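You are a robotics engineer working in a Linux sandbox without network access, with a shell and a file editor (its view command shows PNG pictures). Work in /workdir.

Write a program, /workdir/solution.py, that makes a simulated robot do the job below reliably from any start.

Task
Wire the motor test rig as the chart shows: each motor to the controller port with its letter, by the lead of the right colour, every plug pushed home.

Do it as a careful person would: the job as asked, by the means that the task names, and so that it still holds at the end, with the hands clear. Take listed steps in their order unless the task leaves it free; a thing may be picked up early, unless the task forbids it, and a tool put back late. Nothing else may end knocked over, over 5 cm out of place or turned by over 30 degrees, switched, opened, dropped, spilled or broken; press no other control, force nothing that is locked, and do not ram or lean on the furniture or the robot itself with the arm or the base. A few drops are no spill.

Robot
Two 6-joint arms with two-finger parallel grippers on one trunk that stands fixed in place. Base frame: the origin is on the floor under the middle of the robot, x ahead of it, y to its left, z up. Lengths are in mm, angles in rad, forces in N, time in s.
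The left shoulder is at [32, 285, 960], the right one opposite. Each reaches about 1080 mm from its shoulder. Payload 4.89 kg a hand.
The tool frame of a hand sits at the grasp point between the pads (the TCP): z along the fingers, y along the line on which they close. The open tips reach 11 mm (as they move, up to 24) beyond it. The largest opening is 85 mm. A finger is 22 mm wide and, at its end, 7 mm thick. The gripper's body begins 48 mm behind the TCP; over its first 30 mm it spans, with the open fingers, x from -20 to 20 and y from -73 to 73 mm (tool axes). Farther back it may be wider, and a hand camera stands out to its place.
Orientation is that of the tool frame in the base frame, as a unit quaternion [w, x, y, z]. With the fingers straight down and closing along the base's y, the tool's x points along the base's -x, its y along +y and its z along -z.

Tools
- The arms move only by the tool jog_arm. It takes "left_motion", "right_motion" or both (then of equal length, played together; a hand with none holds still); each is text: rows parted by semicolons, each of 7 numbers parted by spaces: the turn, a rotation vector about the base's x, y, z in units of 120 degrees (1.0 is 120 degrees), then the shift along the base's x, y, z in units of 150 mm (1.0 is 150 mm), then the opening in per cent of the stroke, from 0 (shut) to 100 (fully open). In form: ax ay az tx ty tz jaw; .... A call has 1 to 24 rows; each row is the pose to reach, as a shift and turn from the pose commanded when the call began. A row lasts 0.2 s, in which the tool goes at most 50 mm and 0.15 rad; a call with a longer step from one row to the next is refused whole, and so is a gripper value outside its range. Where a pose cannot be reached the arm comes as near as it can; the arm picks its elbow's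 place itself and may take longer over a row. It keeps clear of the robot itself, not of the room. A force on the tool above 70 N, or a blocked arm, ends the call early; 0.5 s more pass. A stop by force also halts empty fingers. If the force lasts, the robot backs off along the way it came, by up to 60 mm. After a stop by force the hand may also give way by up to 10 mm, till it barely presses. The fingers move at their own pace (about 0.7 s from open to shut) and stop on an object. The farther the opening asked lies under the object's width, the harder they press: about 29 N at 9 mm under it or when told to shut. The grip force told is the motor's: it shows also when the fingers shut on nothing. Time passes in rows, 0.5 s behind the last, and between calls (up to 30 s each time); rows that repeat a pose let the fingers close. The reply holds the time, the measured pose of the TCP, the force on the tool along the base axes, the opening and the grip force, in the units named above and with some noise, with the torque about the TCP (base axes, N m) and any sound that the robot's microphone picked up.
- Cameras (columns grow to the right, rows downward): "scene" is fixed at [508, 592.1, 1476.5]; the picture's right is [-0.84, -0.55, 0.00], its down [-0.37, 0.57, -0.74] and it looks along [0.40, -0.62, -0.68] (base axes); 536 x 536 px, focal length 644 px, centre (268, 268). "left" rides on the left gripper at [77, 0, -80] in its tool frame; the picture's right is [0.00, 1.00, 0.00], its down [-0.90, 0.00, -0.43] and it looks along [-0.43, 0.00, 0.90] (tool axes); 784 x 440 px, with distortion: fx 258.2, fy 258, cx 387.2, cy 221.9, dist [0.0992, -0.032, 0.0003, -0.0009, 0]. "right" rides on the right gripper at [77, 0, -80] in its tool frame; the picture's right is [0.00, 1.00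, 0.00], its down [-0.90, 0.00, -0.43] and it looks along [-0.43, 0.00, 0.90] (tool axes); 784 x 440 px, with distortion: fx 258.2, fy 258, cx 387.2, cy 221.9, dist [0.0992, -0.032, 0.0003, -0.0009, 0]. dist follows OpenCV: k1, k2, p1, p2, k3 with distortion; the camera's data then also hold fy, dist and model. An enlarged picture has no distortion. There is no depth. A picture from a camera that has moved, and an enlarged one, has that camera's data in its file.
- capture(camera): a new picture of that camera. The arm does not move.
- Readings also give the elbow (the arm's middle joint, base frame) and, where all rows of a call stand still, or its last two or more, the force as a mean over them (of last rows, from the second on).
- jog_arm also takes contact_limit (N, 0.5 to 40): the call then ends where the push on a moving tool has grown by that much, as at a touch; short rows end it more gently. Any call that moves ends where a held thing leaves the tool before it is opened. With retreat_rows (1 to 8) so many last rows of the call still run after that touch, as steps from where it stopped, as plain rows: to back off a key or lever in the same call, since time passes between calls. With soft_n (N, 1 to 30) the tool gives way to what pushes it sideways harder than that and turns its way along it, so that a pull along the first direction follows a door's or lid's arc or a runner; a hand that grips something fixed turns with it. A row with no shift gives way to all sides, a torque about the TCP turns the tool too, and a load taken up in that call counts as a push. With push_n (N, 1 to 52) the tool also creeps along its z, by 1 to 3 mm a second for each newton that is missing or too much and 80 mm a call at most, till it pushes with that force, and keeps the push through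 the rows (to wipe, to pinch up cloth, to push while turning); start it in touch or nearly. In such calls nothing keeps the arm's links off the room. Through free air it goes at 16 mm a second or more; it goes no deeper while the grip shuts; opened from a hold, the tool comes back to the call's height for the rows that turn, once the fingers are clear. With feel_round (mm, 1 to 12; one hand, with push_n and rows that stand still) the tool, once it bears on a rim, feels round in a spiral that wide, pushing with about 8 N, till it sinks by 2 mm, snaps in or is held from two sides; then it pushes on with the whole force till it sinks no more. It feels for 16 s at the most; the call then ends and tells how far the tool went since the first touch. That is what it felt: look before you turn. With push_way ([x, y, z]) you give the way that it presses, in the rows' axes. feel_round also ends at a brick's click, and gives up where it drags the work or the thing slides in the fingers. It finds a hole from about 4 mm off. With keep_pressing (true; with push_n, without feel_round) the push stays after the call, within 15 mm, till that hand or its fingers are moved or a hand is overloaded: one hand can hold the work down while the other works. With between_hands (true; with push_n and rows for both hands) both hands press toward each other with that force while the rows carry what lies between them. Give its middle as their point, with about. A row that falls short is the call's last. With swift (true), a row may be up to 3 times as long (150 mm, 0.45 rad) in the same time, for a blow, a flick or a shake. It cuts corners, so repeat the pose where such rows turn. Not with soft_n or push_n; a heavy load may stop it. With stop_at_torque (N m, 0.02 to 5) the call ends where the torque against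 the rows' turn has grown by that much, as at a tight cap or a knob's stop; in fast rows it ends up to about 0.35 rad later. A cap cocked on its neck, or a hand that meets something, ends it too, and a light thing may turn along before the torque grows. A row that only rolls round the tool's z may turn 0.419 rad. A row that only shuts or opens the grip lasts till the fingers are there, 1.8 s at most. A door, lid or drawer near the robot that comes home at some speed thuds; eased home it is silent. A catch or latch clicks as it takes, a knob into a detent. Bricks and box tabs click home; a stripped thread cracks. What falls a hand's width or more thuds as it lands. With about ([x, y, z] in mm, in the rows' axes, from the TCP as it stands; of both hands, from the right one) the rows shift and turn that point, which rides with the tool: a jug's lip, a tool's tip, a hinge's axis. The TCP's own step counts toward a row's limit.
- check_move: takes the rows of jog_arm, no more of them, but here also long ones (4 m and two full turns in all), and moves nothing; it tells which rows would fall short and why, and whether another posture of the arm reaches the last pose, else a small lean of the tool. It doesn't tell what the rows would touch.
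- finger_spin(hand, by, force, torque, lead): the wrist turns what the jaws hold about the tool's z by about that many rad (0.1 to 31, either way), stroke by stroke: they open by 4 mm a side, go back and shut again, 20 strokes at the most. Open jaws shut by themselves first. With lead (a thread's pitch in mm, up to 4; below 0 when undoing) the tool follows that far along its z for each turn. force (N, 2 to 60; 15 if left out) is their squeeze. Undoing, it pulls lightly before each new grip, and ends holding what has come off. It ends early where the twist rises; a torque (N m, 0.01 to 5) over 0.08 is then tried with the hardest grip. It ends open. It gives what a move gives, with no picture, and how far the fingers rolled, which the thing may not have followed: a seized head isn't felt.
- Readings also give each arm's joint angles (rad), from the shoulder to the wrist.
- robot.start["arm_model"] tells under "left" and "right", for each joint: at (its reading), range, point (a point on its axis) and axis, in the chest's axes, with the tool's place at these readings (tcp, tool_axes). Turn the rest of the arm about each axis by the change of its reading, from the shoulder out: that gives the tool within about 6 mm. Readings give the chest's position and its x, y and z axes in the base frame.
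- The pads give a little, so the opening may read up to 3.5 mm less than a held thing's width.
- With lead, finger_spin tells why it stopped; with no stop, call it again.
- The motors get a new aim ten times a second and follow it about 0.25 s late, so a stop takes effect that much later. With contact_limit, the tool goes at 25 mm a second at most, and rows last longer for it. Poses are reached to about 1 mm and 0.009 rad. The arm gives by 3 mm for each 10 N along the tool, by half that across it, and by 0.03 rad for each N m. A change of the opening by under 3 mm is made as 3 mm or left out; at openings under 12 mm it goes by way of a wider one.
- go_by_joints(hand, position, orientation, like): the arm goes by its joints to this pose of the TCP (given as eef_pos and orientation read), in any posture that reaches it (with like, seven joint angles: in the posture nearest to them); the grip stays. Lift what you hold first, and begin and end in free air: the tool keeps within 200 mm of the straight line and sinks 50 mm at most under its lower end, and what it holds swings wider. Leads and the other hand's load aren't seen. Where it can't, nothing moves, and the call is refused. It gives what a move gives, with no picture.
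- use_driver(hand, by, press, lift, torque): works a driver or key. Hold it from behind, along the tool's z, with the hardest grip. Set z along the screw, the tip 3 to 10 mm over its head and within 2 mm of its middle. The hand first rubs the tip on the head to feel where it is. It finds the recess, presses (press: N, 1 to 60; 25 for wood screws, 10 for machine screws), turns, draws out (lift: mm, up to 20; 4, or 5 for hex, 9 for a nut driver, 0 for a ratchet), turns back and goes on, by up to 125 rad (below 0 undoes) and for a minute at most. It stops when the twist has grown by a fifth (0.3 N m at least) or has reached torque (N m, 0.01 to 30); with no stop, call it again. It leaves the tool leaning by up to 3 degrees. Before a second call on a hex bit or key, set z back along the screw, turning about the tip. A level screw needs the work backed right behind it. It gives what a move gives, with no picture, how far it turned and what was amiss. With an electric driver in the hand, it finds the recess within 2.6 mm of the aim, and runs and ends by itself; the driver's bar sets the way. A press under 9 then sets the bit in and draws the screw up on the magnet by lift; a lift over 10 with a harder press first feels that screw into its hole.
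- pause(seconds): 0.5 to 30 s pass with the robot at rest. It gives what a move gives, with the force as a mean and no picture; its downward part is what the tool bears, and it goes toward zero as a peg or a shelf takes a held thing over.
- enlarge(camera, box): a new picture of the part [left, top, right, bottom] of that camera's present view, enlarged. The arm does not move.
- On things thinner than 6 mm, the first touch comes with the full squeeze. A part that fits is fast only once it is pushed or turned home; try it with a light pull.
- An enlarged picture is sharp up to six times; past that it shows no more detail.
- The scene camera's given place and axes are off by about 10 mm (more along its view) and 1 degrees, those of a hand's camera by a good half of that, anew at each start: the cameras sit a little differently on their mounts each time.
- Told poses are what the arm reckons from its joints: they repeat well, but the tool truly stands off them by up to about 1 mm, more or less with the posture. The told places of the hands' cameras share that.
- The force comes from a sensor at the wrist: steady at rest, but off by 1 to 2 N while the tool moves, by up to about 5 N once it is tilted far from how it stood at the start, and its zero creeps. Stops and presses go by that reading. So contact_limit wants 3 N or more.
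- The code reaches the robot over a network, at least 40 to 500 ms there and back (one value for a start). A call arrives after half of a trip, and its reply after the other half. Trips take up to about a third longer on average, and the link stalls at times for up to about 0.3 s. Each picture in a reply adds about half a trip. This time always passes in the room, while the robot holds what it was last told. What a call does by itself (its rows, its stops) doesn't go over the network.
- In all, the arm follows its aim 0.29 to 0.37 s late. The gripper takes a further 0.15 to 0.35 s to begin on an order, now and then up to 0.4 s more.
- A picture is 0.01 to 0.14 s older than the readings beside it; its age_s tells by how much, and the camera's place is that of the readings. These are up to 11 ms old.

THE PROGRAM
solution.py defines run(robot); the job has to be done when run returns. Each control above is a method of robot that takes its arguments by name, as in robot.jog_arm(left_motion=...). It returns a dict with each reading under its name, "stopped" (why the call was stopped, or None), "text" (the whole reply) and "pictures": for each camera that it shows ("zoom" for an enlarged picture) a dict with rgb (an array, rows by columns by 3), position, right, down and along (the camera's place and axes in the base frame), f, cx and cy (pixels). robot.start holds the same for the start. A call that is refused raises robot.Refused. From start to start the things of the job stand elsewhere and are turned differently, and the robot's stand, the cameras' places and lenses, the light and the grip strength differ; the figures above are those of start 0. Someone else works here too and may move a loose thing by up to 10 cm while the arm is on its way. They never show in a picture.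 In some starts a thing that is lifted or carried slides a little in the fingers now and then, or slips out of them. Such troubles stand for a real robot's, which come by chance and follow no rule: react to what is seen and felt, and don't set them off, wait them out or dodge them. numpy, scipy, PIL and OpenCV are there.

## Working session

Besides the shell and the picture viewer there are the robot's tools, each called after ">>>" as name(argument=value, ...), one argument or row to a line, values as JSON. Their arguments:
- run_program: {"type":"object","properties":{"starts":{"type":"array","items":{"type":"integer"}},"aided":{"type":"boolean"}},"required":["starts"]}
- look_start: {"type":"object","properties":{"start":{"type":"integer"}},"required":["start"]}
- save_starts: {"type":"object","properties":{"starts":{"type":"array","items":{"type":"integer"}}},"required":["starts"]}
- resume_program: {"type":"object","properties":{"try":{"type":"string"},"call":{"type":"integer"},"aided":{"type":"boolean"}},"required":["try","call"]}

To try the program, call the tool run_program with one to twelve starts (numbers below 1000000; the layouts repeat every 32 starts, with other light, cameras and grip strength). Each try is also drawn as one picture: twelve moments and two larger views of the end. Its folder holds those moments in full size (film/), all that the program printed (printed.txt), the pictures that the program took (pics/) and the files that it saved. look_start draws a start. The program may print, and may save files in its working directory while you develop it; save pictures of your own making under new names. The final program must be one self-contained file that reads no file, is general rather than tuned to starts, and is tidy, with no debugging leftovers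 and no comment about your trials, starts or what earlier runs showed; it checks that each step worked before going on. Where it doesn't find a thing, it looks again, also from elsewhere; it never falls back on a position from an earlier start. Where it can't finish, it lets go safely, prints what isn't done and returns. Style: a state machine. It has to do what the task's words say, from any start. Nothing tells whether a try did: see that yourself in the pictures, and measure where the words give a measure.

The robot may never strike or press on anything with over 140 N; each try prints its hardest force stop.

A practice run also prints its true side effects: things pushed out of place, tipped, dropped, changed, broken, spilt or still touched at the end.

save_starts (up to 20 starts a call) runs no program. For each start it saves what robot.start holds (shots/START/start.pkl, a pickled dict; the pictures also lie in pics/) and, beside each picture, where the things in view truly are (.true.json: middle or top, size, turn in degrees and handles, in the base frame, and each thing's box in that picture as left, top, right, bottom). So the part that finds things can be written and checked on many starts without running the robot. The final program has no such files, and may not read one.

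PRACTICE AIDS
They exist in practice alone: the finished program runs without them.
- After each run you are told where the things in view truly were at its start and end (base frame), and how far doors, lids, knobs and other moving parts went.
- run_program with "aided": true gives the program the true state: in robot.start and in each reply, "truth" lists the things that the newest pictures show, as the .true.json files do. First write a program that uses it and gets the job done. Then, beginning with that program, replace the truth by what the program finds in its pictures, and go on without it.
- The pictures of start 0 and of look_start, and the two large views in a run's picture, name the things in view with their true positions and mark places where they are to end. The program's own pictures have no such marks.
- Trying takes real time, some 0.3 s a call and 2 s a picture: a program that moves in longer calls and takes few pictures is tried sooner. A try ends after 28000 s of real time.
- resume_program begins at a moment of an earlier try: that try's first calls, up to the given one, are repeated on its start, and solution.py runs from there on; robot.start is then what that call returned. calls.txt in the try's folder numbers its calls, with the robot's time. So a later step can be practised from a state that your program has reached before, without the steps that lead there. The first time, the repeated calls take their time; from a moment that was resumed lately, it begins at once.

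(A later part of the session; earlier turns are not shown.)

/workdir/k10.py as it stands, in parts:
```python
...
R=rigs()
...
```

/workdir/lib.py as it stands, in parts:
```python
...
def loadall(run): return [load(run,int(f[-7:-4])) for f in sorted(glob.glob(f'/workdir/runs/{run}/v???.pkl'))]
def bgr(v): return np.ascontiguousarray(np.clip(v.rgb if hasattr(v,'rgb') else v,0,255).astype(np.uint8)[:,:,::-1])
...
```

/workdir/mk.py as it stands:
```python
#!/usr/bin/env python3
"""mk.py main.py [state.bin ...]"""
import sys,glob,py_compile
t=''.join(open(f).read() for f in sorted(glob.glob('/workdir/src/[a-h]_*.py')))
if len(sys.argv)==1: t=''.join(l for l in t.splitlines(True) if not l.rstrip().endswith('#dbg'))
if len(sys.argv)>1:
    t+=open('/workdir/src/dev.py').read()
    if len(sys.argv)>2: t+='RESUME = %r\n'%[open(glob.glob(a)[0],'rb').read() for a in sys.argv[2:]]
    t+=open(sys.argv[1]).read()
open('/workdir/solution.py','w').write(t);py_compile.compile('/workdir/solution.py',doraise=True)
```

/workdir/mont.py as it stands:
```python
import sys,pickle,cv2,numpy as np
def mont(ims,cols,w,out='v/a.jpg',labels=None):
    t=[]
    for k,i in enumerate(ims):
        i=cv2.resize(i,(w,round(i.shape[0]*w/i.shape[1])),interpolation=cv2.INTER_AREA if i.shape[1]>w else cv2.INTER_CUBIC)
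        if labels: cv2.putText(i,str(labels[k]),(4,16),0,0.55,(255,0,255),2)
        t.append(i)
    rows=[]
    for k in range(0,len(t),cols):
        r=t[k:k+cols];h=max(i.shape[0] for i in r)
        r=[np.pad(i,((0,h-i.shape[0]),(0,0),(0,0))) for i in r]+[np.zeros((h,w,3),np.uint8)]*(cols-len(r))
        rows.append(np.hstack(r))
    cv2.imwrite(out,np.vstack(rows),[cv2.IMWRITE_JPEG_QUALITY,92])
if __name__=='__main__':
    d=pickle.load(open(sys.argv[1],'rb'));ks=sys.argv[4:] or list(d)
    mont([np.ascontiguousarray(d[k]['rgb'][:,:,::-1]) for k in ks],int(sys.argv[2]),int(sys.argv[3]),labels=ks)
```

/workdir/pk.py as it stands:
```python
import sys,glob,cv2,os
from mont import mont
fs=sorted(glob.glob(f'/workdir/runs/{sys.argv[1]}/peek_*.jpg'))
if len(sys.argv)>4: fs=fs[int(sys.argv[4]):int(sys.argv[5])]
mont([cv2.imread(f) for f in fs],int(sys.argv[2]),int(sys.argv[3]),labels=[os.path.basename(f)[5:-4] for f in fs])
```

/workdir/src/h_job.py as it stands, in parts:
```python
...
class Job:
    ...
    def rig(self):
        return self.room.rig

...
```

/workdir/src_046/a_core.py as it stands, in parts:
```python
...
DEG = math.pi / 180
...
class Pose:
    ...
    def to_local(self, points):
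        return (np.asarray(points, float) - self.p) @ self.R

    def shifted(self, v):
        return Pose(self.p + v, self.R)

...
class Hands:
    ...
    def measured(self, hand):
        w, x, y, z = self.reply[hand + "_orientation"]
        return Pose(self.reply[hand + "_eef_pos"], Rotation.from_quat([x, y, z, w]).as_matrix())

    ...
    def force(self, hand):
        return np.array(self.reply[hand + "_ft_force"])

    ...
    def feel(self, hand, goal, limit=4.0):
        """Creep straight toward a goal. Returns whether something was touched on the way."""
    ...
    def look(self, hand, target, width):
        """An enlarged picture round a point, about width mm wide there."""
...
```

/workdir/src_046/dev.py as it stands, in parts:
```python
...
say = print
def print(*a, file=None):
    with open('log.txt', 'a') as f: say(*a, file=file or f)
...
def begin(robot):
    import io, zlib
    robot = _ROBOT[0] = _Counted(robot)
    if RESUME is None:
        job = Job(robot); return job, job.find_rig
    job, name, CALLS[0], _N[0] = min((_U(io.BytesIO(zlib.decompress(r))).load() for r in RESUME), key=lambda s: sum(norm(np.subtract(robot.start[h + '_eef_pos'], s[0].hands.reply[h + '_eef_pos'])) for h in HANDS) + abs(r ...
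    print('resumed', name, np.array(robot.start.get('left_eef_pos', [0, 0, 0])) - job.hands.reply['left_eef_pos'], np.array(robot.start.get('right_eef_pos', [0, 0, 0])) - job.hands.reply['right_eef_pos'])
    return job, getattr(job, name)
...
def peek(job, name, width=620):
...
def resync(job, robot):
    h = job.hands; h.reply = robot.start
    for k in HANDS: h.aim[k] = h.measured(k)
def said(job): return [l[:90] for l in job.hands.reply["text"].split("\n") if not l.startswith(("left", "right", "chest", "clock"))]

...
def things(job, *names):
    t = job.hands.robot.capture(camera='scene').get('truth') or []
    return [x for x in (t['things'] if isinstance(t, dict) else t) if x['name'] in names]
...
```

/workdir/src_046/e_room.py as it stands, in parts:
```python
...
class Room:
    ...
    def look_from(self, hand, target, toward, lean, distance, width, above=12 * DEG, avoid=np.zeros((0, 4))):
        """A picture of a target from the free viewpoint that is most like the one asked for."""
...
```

View /workdir/v/b.jpg

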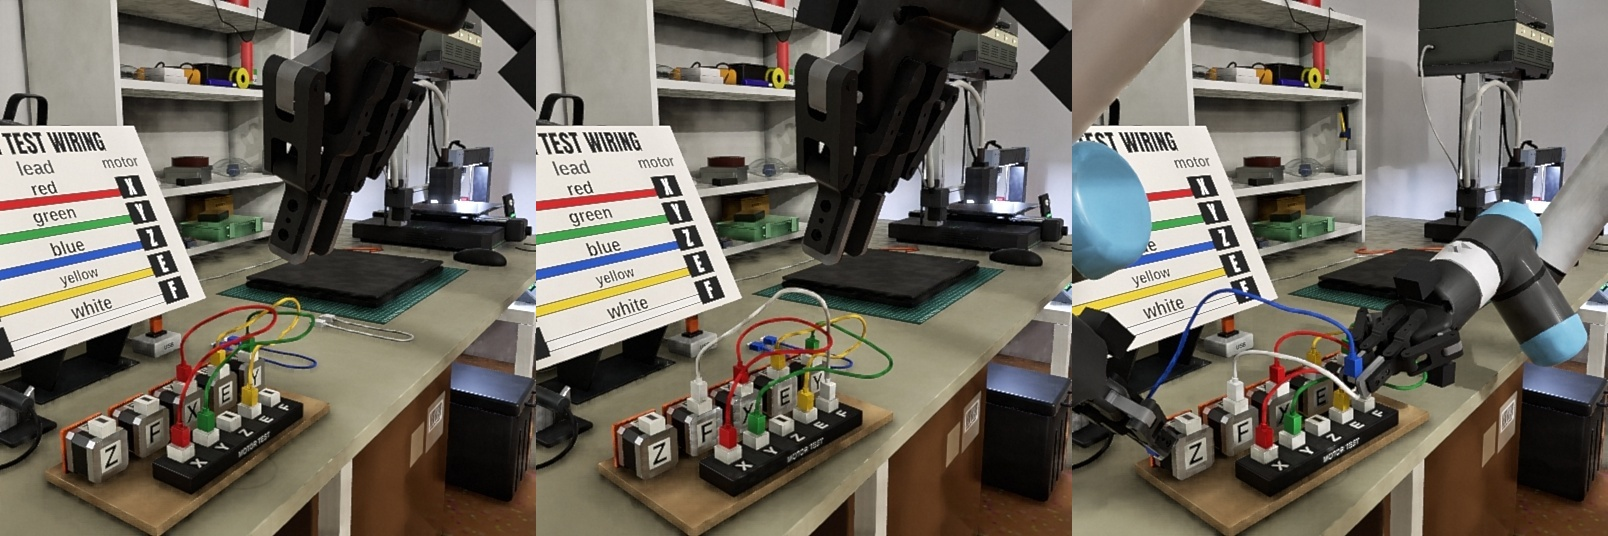

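```bash
cd /workdir && sed -n '/^-- pick_cord white/,$p' runs/051_start63/log.txt | cut -c1-200 | head -50; awk '$0 ~ /^#3[5-6][0-9] /' runs/051_start63/moves.txt | cut -c1-230; sed -n '/call 253/,$p' runs/051_start53/log.txt | cut -c1-200 | head -70; python3 pk.py 051_start63 4 400
```

```text
-- pick_cord white call 268 pic 58 t 539.6
touch 2.2095963544218193 lean 0.0 [  18.56 -447.47    2.  ]
-- lift_lead white call 275 pic 59 t 551.9
-- unhook white call 276 pic 59 t 556.1
-- take_first white call 280 pic 61 t 563.6
plug fit 1.4021685376560953 (array([0.7, 0.8]), array([ 0.07, -0.17, -0.12,  0.1 ]))
plug p=[ -0.37 -11.5  -13.39] tilt=11.4 nose=[-0.11 -0.16 -0.98] wide_az=-103.4
close fit [0.7  0.8  0.83] [-0.4   0.07  0.16] [0.19 0.16 0.22]
gap 15.2
-- let_hang white call 292 pic 64 t 586.2
-- pinch_second white call 296 pic 64 t 596.0
plug fit 1.5187708252286862 (array([0.79, 0.72]), array([-0.08,  0.14, -0.07, -0.18]))
plug p=[-9.11 -7.95 -6.59] tilt=3.8 nose=[-0.01  0.07 -1.  ] wide_az=13.2
close fit [0.79 0.72 0.3 ] [ 0.16  0.16 -0.46] [-0.07  0.1   0.25]
gap 10.8
SETBACK white ['pinch_second', 'take_hanging', 'grasp_plug'] the fingers did not close squarely on the white plug
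-- recover white call 312 pic 67 t 630.9
-- let_hang white call 315 pic 67 t 638.6
-- pinch_second white call 316 pic 67 t 640.2
plug fit 1.5226636869309425 (array([0.8 , 0.75]), array([-0.05,  0.02,  0.01, -0.08]))
plug p=[-7.94 -9.55  0.18] tilt=2.9 nose=[-0.01  0.05 -1.  ] wide_az=13.2
close fit [0.79 0.74 0.3 ] [ 0.34  0.28 -1.18] [-0.07  0.4   0.05]
gap 14.9
-- plug_motor white call 331 pic 70 t 672.2
SETBACK white ['plug_motor', 'together'] the two arms have no free way
-- recover white call 332 pic 70 t 672.2
-- let_hang white call 337 pic 70 t 684.2
-- pinch_second white call 338 pic 70 t 685.8
plug fit 1.5242603704476316 (array([0.79, 0.71]), array([-0.11,  0.15, -0.05, -0.22]))
plug p=[ -3.34 -10.84  -3.  ] tilt=3.2 nose=[-0.01  0.06 -1.  ] wide_az=13.5
close fit [0.8  0.69 0.69] [-0.06  0.16 -0.35] [-0.13  0.22  0.45]
gap 14.9
-- plug_motor white call 351 pic 73 t 713.8
SETBACK white ['plug_motor', 'together'] the two arms have no free way
-- recover white call 352 pic 73 t 713.8
lay [ 124.55 -195.3   286.45] [ -73.88 -355.45   31.45] 22.831203
SETBACK white ['recover', 'lay_down', 'move', 'go', 'check_arrival'] the left arm did not get where it should
-- recover white call 360 pic 73 t 736.9
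SETBACK white ['recover', 'move', 'go', 'check_arrival'] the left arm did not get where it should
-- recover white call 363 pic 73 t 740.0
SETBACK white ['recover', 'move', 'go', 'check_arrival'] the left arm did not get where it should
#350 711.7 rt1849 go<move<settle<grasp_plug right 3 [ 769.4 -109.2  950.5] [ 769.6 -109.6  949.8] F [ 1.2  0.7 -5.8] gap 35.6   
#351 713.8 rt1852 jaws<grasp_plug<take_hanging<pinch_second right 3 [ 769.4 -109.2  950.5] [ 769.6 -109.6  949.8] F [ 1.2  0.7 -5.7] gap 14.9   
#354 717.9 rt1858 jaws<release<recover<steps right 3 [ 769.6 -109.6  949.8] [ 769.6 -109.6  949.8] F [ 1.1  0.7 -5.5] gap 35.6   
#355 719.9 rt1861 go<move<release<recover right 5 [ 785.8 -176.8  960.8] [ 785.9 -176.4  961.6] F [ 0.8  1.3 -5.4] gap 35.6   
#356 724.0 rt1867 go<move<travel<recover right 16 [ 575.6 -300.  1038. ] [ 575.7 -300.4 1038.8] F [ 0.9  0.7 -0.5] gap 35.6   
#357 728.0 rt1878 go<move<travel<lay_down left 13 [ 887.4  -39.6 1100.5] [ 887.7  -39.4 1100.3] F [-0.1 -1.1 -0.2] gap 14.9   
#358 731.4 rt1887 go<move<travel<lay_down left 12 [ 933.4   -4.7 1034.4] [ 933.2   -4.1 1034. ] F [ 0.  -1.9  1.2] gap 15.2   
#359 736.9 rt1902 go<move<lay_down<recover left 24 [ 767.2 -198.   787.4] [ 775.9 -187.7  800.3] F [ 0.2 -1.2  0.5] gap 15.2   
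#362 740.0 rt1907 go<move<recover<steps left 4 [ 776.1 -187.5  825.4] [ 776.1 -187.5  800.5] F [ 0.2 -0.8  0.7] gap 15.2   
#365 742.9 rt1911 go<move<recover<steps left 4 [ 776.1 -187.5  825.4] [ 776.1 -187.5  800.4] F [ 0.5 -1.4  1. ] gap 14.9   
-- recover yellow call 253 pic 61 t 514.2
lay [ 165.83 -271.08  286.45] [ -12.23 -453.62   31.45] 32.054623
-- choose_lead yellow call 264 pic 61 t 547.7
lead 152 False []
-- pick_cord yellow call 268 pic 63 t 553.8
touch 1.7807299490845026 lean 20.00000000000001 [  85.95 -380.56    2.  ]
-- lift_lead yellow call 275 pic 64 t 566.3
-- unhook yellow call 276 pic 64 t 571.9
-- take_first yellow call 280 pic 66 t 579.2
plug fit 1.4505807259054604 (array([0.79, 0.79]), array([ 0.05,  0.02, -0.01, -0.03]))
plug p=[ 31.23  16.72 -36.24] tilt=60.4 nose=[ 0.86 -0.13 -0.49] wide_az=-65.9
close fit [0.79 0.78 0.28] [ 1.16 -0.39 -0.98] [ 0.11 -0.08  0.11]
SETBACK yellow ['take_first', 'take_hanging', 'grasp_plug'] the yellow plug is not where it was seen
-- recover yellow call 291 pic 69 t 599.1
-- lift_lead yellow call 293 pic 69 t 606.5
-- unhook yellow call 294 pic 69 t 607.6
  aloft blue 270 1 0 0
-- take_first yellow call 298 pic 71 t 615.0
plug fit 1.3333229625221357 (array([0.8 , 0.78]), array([ 0.05, -0.04, -0.05,  0.01]))
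plug p=[ 30.26  14.51 -38.59] tilt=60.5 nose=[ 0.86 -0.13 -0.49] wide_az=-65.6
close fit [0.8  0.77 0.25] [ 0.19  0.14 -0.85] [-0.29 -0.2   0.22]
SETBACK yellow ['take_first', 'take_hanging', 'grasp_plug'] the yellow plug is not where it was seen
-- recover yellow call 308 pic 74 t 633.3
lay [  -5.23 -513.21  287.13] [ -40.57 -260.67   32.13] 34.3075
-- choose_lead yellow call 317 pic 74 t 664.0
lead 236 False []
-- pick_cord yellow call 319 pic 75 t 667.3
touch 1.5136666382927615 lean 8.537736462515939e-07 [ -32.92 -255.13    2.  ]
-- lift_lead yellow call 326 pic 76 t 681.0
-- unhook yellow call 328 pic 76 t 688.9
  aloft blue 254 2 0 0
-- take_first yellow call 332 pic 78 t 696.3
plug fit 1.2263265365248204 (array([0.64, 0.69]), array([ 0.13,  0.22,  0.05, -0.25]))
plug p=[ 23.23  11.43 -30.57] tilt=51.4 nose=[ 0.76 -0.18 -0.62] wide_az=-62.0
close fit [0.61 0.69 0.64] [ 0.81 -0.28 -0.66] [-1.91 -0.85  1.06]
gap 15.4
-- let_hang yellow call 345 pic 81 t 723.0
-- pinch_second yellow call 348 pic 81 t 730.5
plug fit 0.0 None
plug fit 1.3981932485440267 (array([0.76, 0.64]), array([-0.03, -0.12, -0.03,  0.05]))
plug p=[ 79.29 -55.88  30.84] tilt=19.9 nose=[ 0.   -0.34 -0.94] wide_az=40.2
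swing (45, array([0, 0, 0]))
plug fit 1.5043190547448633 (array([0.75, 0.81]), array([-0.06,  0.28, -0.16, -0.19]))
plug p=[-0.6   0.34 -0.53] tilt=20.4 nose=[ 0.24 -0.26 -0.94] wide_az=83.8
close fit [0.74 0.81 0.75] [ 0.08  0.12 -0.19] [ 0.1   0.01 -0.02]
gap 15.4
-- plug_motor yellow call 372 pic 87 t 782.0
rig [0.49 0.58 0.  ] -0.015112378182400703 [4 8]
pushed 12 {} [0.55 0.36 7.33] [-5.3 -1.  17.6] []
pushed 22 {} [0.61 0.42 7.34] [-6.3 -1.8 22. ] []
pushed 3 {} [0.48 0.3  7.29] [-2.8 -0.2  2.9] []
pushed 10 {'feel_round': 5} [-0.06 -2.3   3.58] [-1.9  0.4 -0.8] ['the left tool went since the first touch: [-0.7, -2.8, -3.5]', 'stopped in row 3 (left hand): it sank and bears again, or is held fro
pushed 14 {} [ 0.29 -2.18  1.24] [-5.3 -1.3 11.9] ['heard: snap']
pushed 1 {} [ 60.23 -23.23  25.03] [-2.7 -0.8  0.5] []
SETBACK yellow ['plug_motor', 'let_go'] the fingers caught on something
```

```bash
cd /workdir && cat > src/probe17.py <<'E'

def run(robot):
    job, state = begin(robot)
    resync(job, robot)
    hands, room = job.hands, job.room
    hands.opening['left'] = 21.0
    way = -hands.aim['left'].R[:, 2]
    for k in range(7):
        hit = hands.feel('left', hands.aim['left'].shifted(20 * way))
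        t = things(job, 'motor test rig')
        say(k, hit, job.rig.to_local(hands.measured('left').p), hands.force('left'), [(x['centre'], x['yaw']) for x in t], said(job))
        if hit or k in (0, 3):
            peek(job, 'r%d' % k, 380)
            hands.look('left', hands.measured('left').p + 30 * hands.aim['left'].R[:, 2], 400)
        if hit: break
    hands.opening['right'] = 60.0
    for toward, lean in ((80, 40), (40, 10), (90, 65)):
        try: room.look_from('right', hands.measured('left').p, toward * DEG, lean * DEG, 280, 260)
        except Setback as e: say(e)
E
ls runs/051_start34/state_35*; ./mk.py src/probe17.py 'runs/051_start34/state_356_plug_port.bin'
```

```text
runs/051_start34/state_356_plug_port.bin
```

>>> resume_program(
  try="051_start34",
  call=371,
  aided=true,
)

```text
start 34: the program ran to its end; ended at 757 s after 24 calls; force stops 0; side effects: mr green lead is still touched; picture: runs/052_start34/film.png
truly, at the start (base frame, mm): red lead middle [747.0, 29.0, 752.0]; red plug middle [832.0, 65.0, 755.0], turned 14.0 degrees; red plug middle [840.0, 32.0, 755.0], turned 27.0 degrees; green lead middle [609.0, -76.0, 752.0]; green plug middle [691.0, -30.0, 755.0], turned 8.0 degrees; green plug middle [702.0, -62.0, 755.0], turned -16.0 degrees; blue lead middle [782.0, -42.0, 752.0]; blue plug middle [874.0, -27.0, 755.0], turned -5.0 degrees; blue plug middle [873.0, -61.0, 755.0], turned -26.0 degrees; yellow lead middle [841.0, -80.0, 752.0]; yellow plug middle [937.0, -77.0, 755.0], turned -26.0 degrees; yellow plug middle [920.0, -107.0, 755.0], turned -84.0 degrees; white lead middle [712.0, -229.0, 752.0]; white plug middle [804.0, -212.0, 755.0], turned -7.0 degrees; white plug middle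 [804.0, -246.0, 755.0], turned 6.0 degrees; motor test rig middle [706.0, 215.0, 783.0], turned -91.0 degrees
truly, at the end (base frame, mm): red lead middle [676.0, 218.0, 866.0]; red plug middle [730.0, 215.0, 822.0], turned 87.0 degrees; red plug middle [671.0, 288.0, 798.0], turned 89.0 degrees; green lead middle [643.0, 158.0, 851.0]; green plug middle [726.0, 101.0, 822.0], turned 88.0 degrees; green plug middle [671.0, 252.0, 798.0], turned 88.0 degrees; blue lead middle [782.0, -43.0, 752.0]; blue plug middle [874.0, -27.0, 755.0], turned -2.0 degrees; blue plug middle [873.0, -60.0, 755.0], turned 22.0 degrees; yellow lead middle [687.0, 115.0, 839.0]; yellow plug middle [728.0, 158.0, 822.0], turned 90.0 degrees; yellow plug middle [669.0, 180.0, 798.0], turned -93.0 degrees; white lead middle [669.0, 213.0, 886.0]; white plug middle [731.0, 272.0, 822.0], turned 90.0 degrees; white plug middle [667.0, 144.0, 798.0], turned 89.0 degrees; motor test rig middle [706.0, 215.0, 783.0], turned -91.0 degrees
0 False [-27.44 -70.01  86.05] [ 0.8  2.9 -0.2] [([706.0, 215.0, 783.0], -91.0)] []
1 False [-41.86 -69.54  99.95] [-0.1  2.8 -0.5] [([706.0, 215.0, 783.0], -91.0)] []
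2 False [-57.36 -69.5  113.05] [ 0.1  2.7 -0.5] [([706.0, 215.0, 783.0], -91.0)] []
3 False [-71.76 -69.63 126.65] [ 1.6  2.7 -0.1] [([706.0, 215.0, 783.0], -91.0)] []
4 False [-84.99 -68.83 139.85] [ 4.2  3.  -0.8] [([706.0, 215.0, 783.0], -91.0)] []
5 True [-88.58 -69.32 143.35] [ 4.1  3.1 -0.8] [([706.0, 215.0, 783.0], -91.0)] ['stopped in row 4 (left hand): the force on the tool changed by as much as was asked; the c']
```

```bash
cd /workdir && python3 -c "
exec(open('lib.py').read())
r='052_start34'
ims=[cv2.imread(f) for f in sorted(glob.glob('runs/'+r+'/peek*'))]+[bgr(v) for v in loadall(r)]
mont(ims,3,600)"
```

```text
(no output)
```

View /workdir/v/a.jpg

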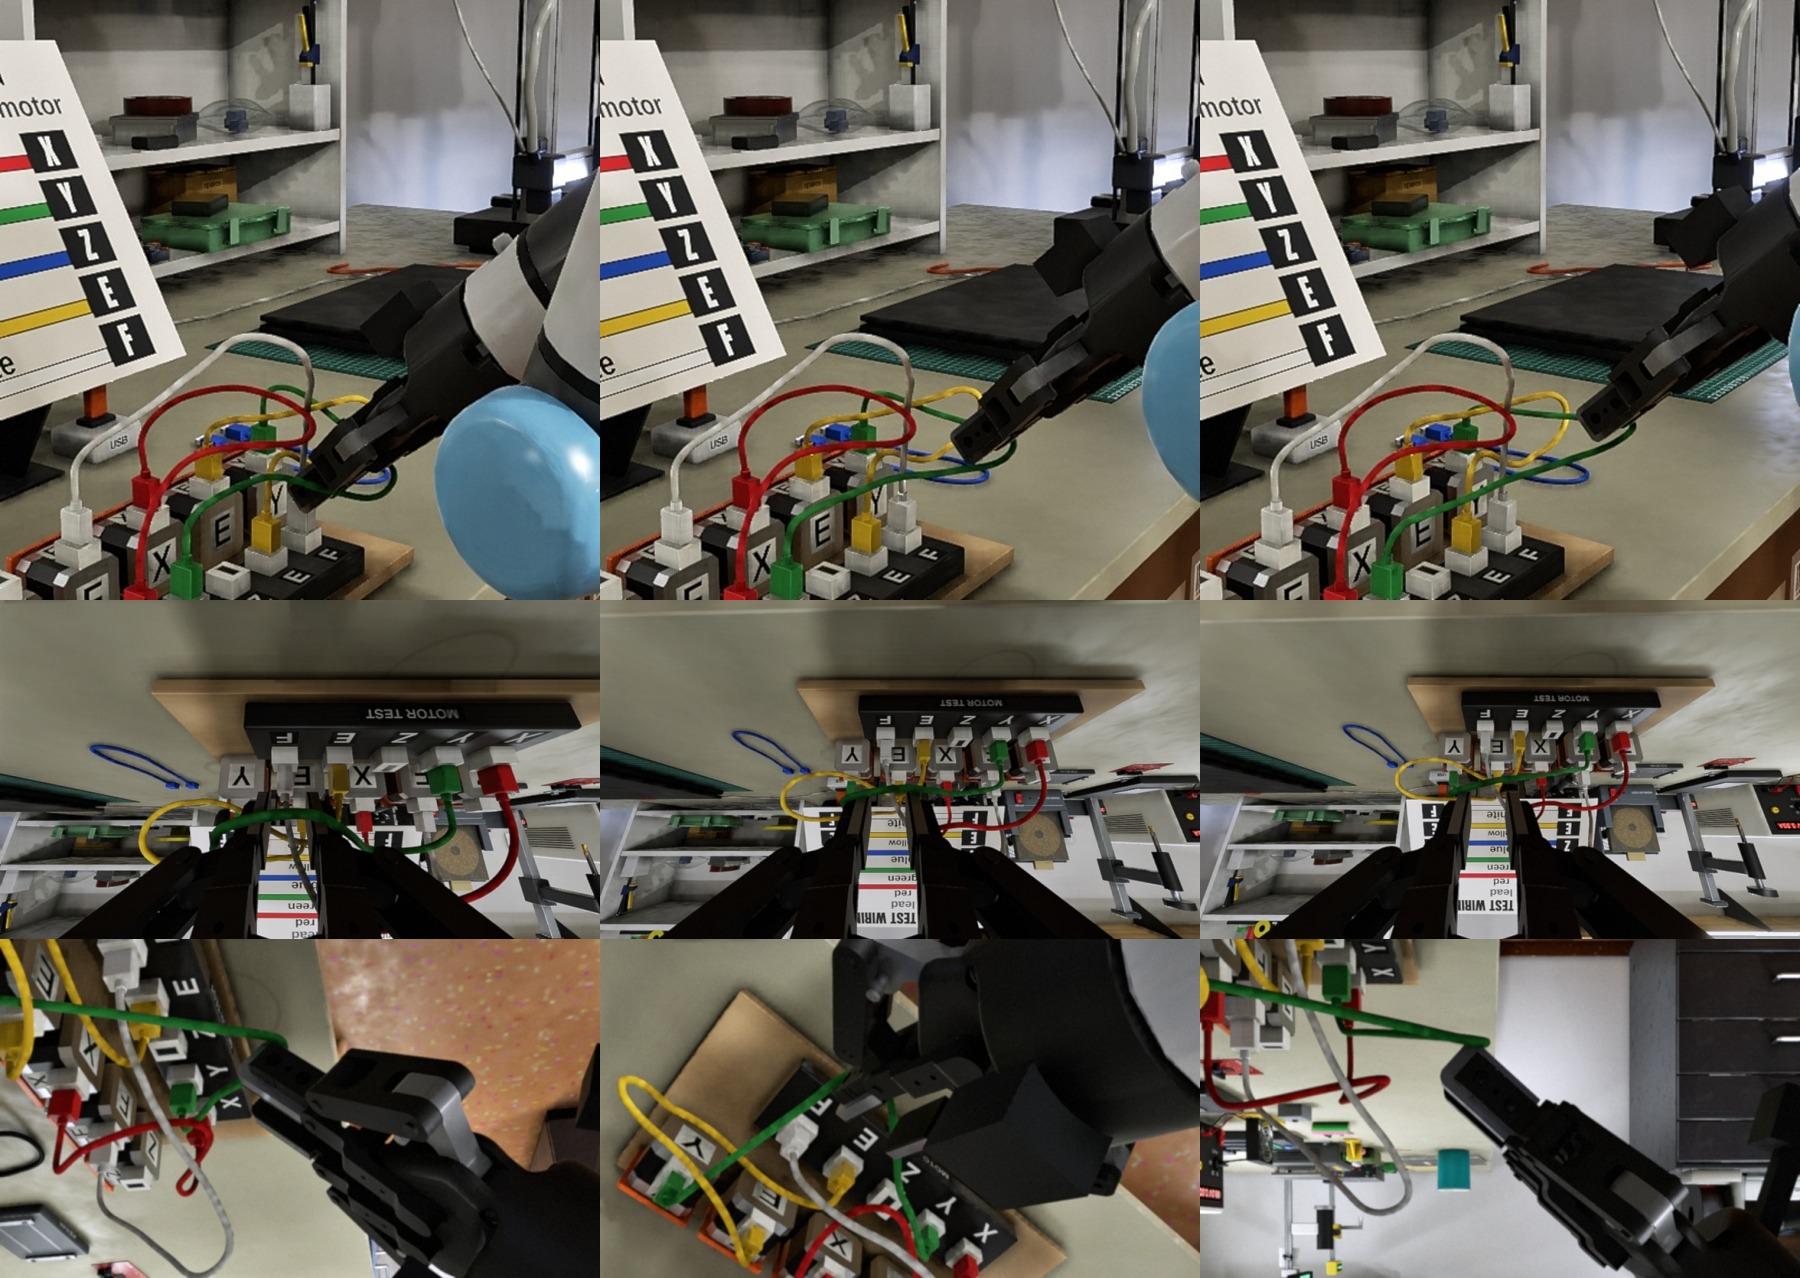

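```bash
cd /workdir && grep -l "pop" runs/051_*/moves.txt; grep -h "heard" runs/051_*/moves.txt | grep -o "heard: [a-z ,]*" | sort | uniq -c; cat > k31.py <<'E'
import glob,re,sys
import numpy as np
np.set_printoptions(precision=2,suppress=True,linewidth=200)
S=np.array([(0,36*k,44) for k in (2,1,0,-1,-2)]+[(60,57*k,68) for k in (2,1,0,-1,-2)])
W=dict(r=(0,7),g=(1,9),b=(2,5),y=(3,8),w=(4,6))
A={'m':[],'p':[]}
for d in sorted(glob.glob(f'runs/{sys.argv[1]}_*')):
    out=[];cur=None
    for l in open(d+'/log.txt'):
        if l.startswith('-- plug_'): cur=[l.split()[1][5]+l.split()[2][0]];out.append(cur)
        m=re.match(r'pushed (\d+) (\{.*?\}) \[(.*?)\] \[(.*?)\] (.*)',l)
        if m: cur.append((int(m[1]),len(m[2])>2,np.array(m[3].split(),float),np.array(m[4].split(),float),'snap' in m[5]))
    row={'m':[],'p':[]}
    for c in out:
        if len(c)>2 and any(x[4] for x in c[1:]) and c[-1][0]==1:
            end=c[-1][2].copy()
            if abs(end[0])>30: p,m=W[c[0][1]]; end+=S[p]-S[m]
            A[c[0][0]].append(np.r_[c[1][2],end,c[-1][3]]); row[c[0][0]].append(end[:2])
    print(d[9:],'m',np.array(row['m']).T.round(1).tolist(),'p',np.array(row['p']).T.round(1).tolist())
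for k,a in A.items():
    a=np.array(a);print(k,len(a),np.median(a,0),a.std(0))
E
python3 k31.py 051; grep -B4 -m2 "'push_n': 12" runs/051_start42/moves.txt | cut -c1-200
```

```text
     78 heard: snap
      1 heard: thud
start34 m [[0.3, 0.2, 0.4, 0.2], [0.6, 0.7, -1.1, 0.2]] p [[0.0, -0.2, -0.3, -1.2], [-0.1, -0.2, -0.2, 0.1]]
start36 m [[-0.3, -0.8, -0.3, -0.0, -0.4], [-0.7, -0.6, -0.7, -0.6, -0.1]] p [[-0.5, -0.1, -0.2, -0.4, -0.2], [-0.0, -0.2, -0.0, -0.4, -0.2]]
start37 m [[0.4, 0.4, 0.6, 0.2, 0.4], [-0.3, 0.3, -0.0, 0.8, -0.6]] p [[0.7, 0.0, 0.0, -0.2, -0.0], [0.5, 0.2, 0.4, 0.0, 0.4]]
start39 m [[0.4], [-0.5]] p [[-0.9], [-0.6]]
start41 m [[0.7, 0.5, 0.7, 0.4, 0.5], [0.8, 0.6, 0.6, 1.2, 0.1]] p [[-0.3, -0.1, 0.0, 0.2, -1.0], [-0.1, 0.2, 0.2, 0.1, 0.1]]
start42 m [[-2.5, -0.4, -0.1, -0.3, 0.1], [-0.5, 0.3, -0.4, 0.8, 0.2]] p [[-0.3, -0.8, -0.5, -0.6, 0.4], [-0.5, -0.4, -0.1, -0.5, -0.3]]
start45 m [[0.1], [0.1]] p [[0.2], [0.3]]
start47 m [[0.5, 0.4, 0.6, 0.2, 0.6], [-0.4, 1.1, -0.1, 0.6, -0.4]] p [[0.1, 0.4, 1.2, -0.3, -0.1], [-0.1, 0.3, -0.0, 0.3, -0.0]]
start52 m [[0.2, -0.1], [-0.1, -0.2]] p [[0.1, 0.2], [0.0, -0.2]]
start53 m [[0.1, 0.2], [-0.1, -2.2]] p [[-0.3], [-0.0]]
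start59 m [[0.2, 0.7], [0.8, 0.6]] p [[0.1], [0.3]]
start63 m [[0.3, 0.3, 0.3], [0.3, 0.3, -0.8]] p [[-0.3, 0.5, -0.6], [0.0, -0.4, 0.1]]
m 40 [ 0.28  0.24  5.65  0.26  0.02  0.2   1.05 -0.75  0.5 ] [0.35 0.56 2.16 0.55 0.66 0.79 2.12 2.29 0.77]
p 38 [ 0.04 -0.04  5.67 -0.16 -0.03  0.33 -0.75 -0.35  1.65] [0.36 0.31 2.6  0.46 0.27 1.28 2.96 2.06 0.98]
#68 149.4 rt362 go<together<plug_motor<steps left 9 [804.2 105.1 869.5] [803.9 105.3 869.3] F [-1.8  0.7  1.5] gap 15.2   
#68 149.4 rt362 go<together<plug_motor<steps right 9 [664.4 -21.2 853. ] [664.1 -21.3 853. ] F [-0.5  0.4  0.5] gap 14.7   
#69 151.3 rt366 go<move<settle<push_home left 4 [804.2 105.1 854.5] [803.6 105.3 854.4] F [-1.6  0.5  1.8] gap 15.2   
#70 153.0 rt369 go<move<settle<push_home left 3 [804.7 104.9 854.7] [804.3 104.4 854.5] F [-1.5  0.9  1.5] gap 15.2   
#71 154.7 rt372 press<push_home<plug_motor<steps left 3 [804.7 104.9 854.7] [805.  105.5 851.9] F [-2.5  1.6 11.1] gap 15.2 {'push_n': 12, 'push_way': [0, 0, -1]}  
--
#97 225.1 rt552 go<move<plug_port<steps left 5 [715.8 253.4 839. ] [715.6 253.5 838.9] F [ 1.1  0.2 -1. ] gap 9.9   
#98 227.2 rt562 go<move<plug_port<steps left 5 [740.7 251.8 836. ] [740.7 251.7 835.4] F [ 1.1  0.6 -1. ] gap 9.9   
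#99 228.9 rt567 go<move<settle<push_home left 3 [740.7 251.8 831. ] [740.7 251.9 830.5] F [ 1.5  0.6 -0.7] gap 9.9   
#100 230.6 rt571 go<move<settle<push_home left 3 [740.8 251.6 831.5] [740.8 251.7 831.5] F [ 1.6  0.5 -0.9] gap 9.9   
#101 232.3 rt578 press<push_home<plug_port<steps left 3 [740.8 251.6 831.5] [740.1 251.3 822.4] F [-0.4  0.7 11.1] gap 9.9 {'push_n': 12, 'push_way': [0, 0, -1]}  
```

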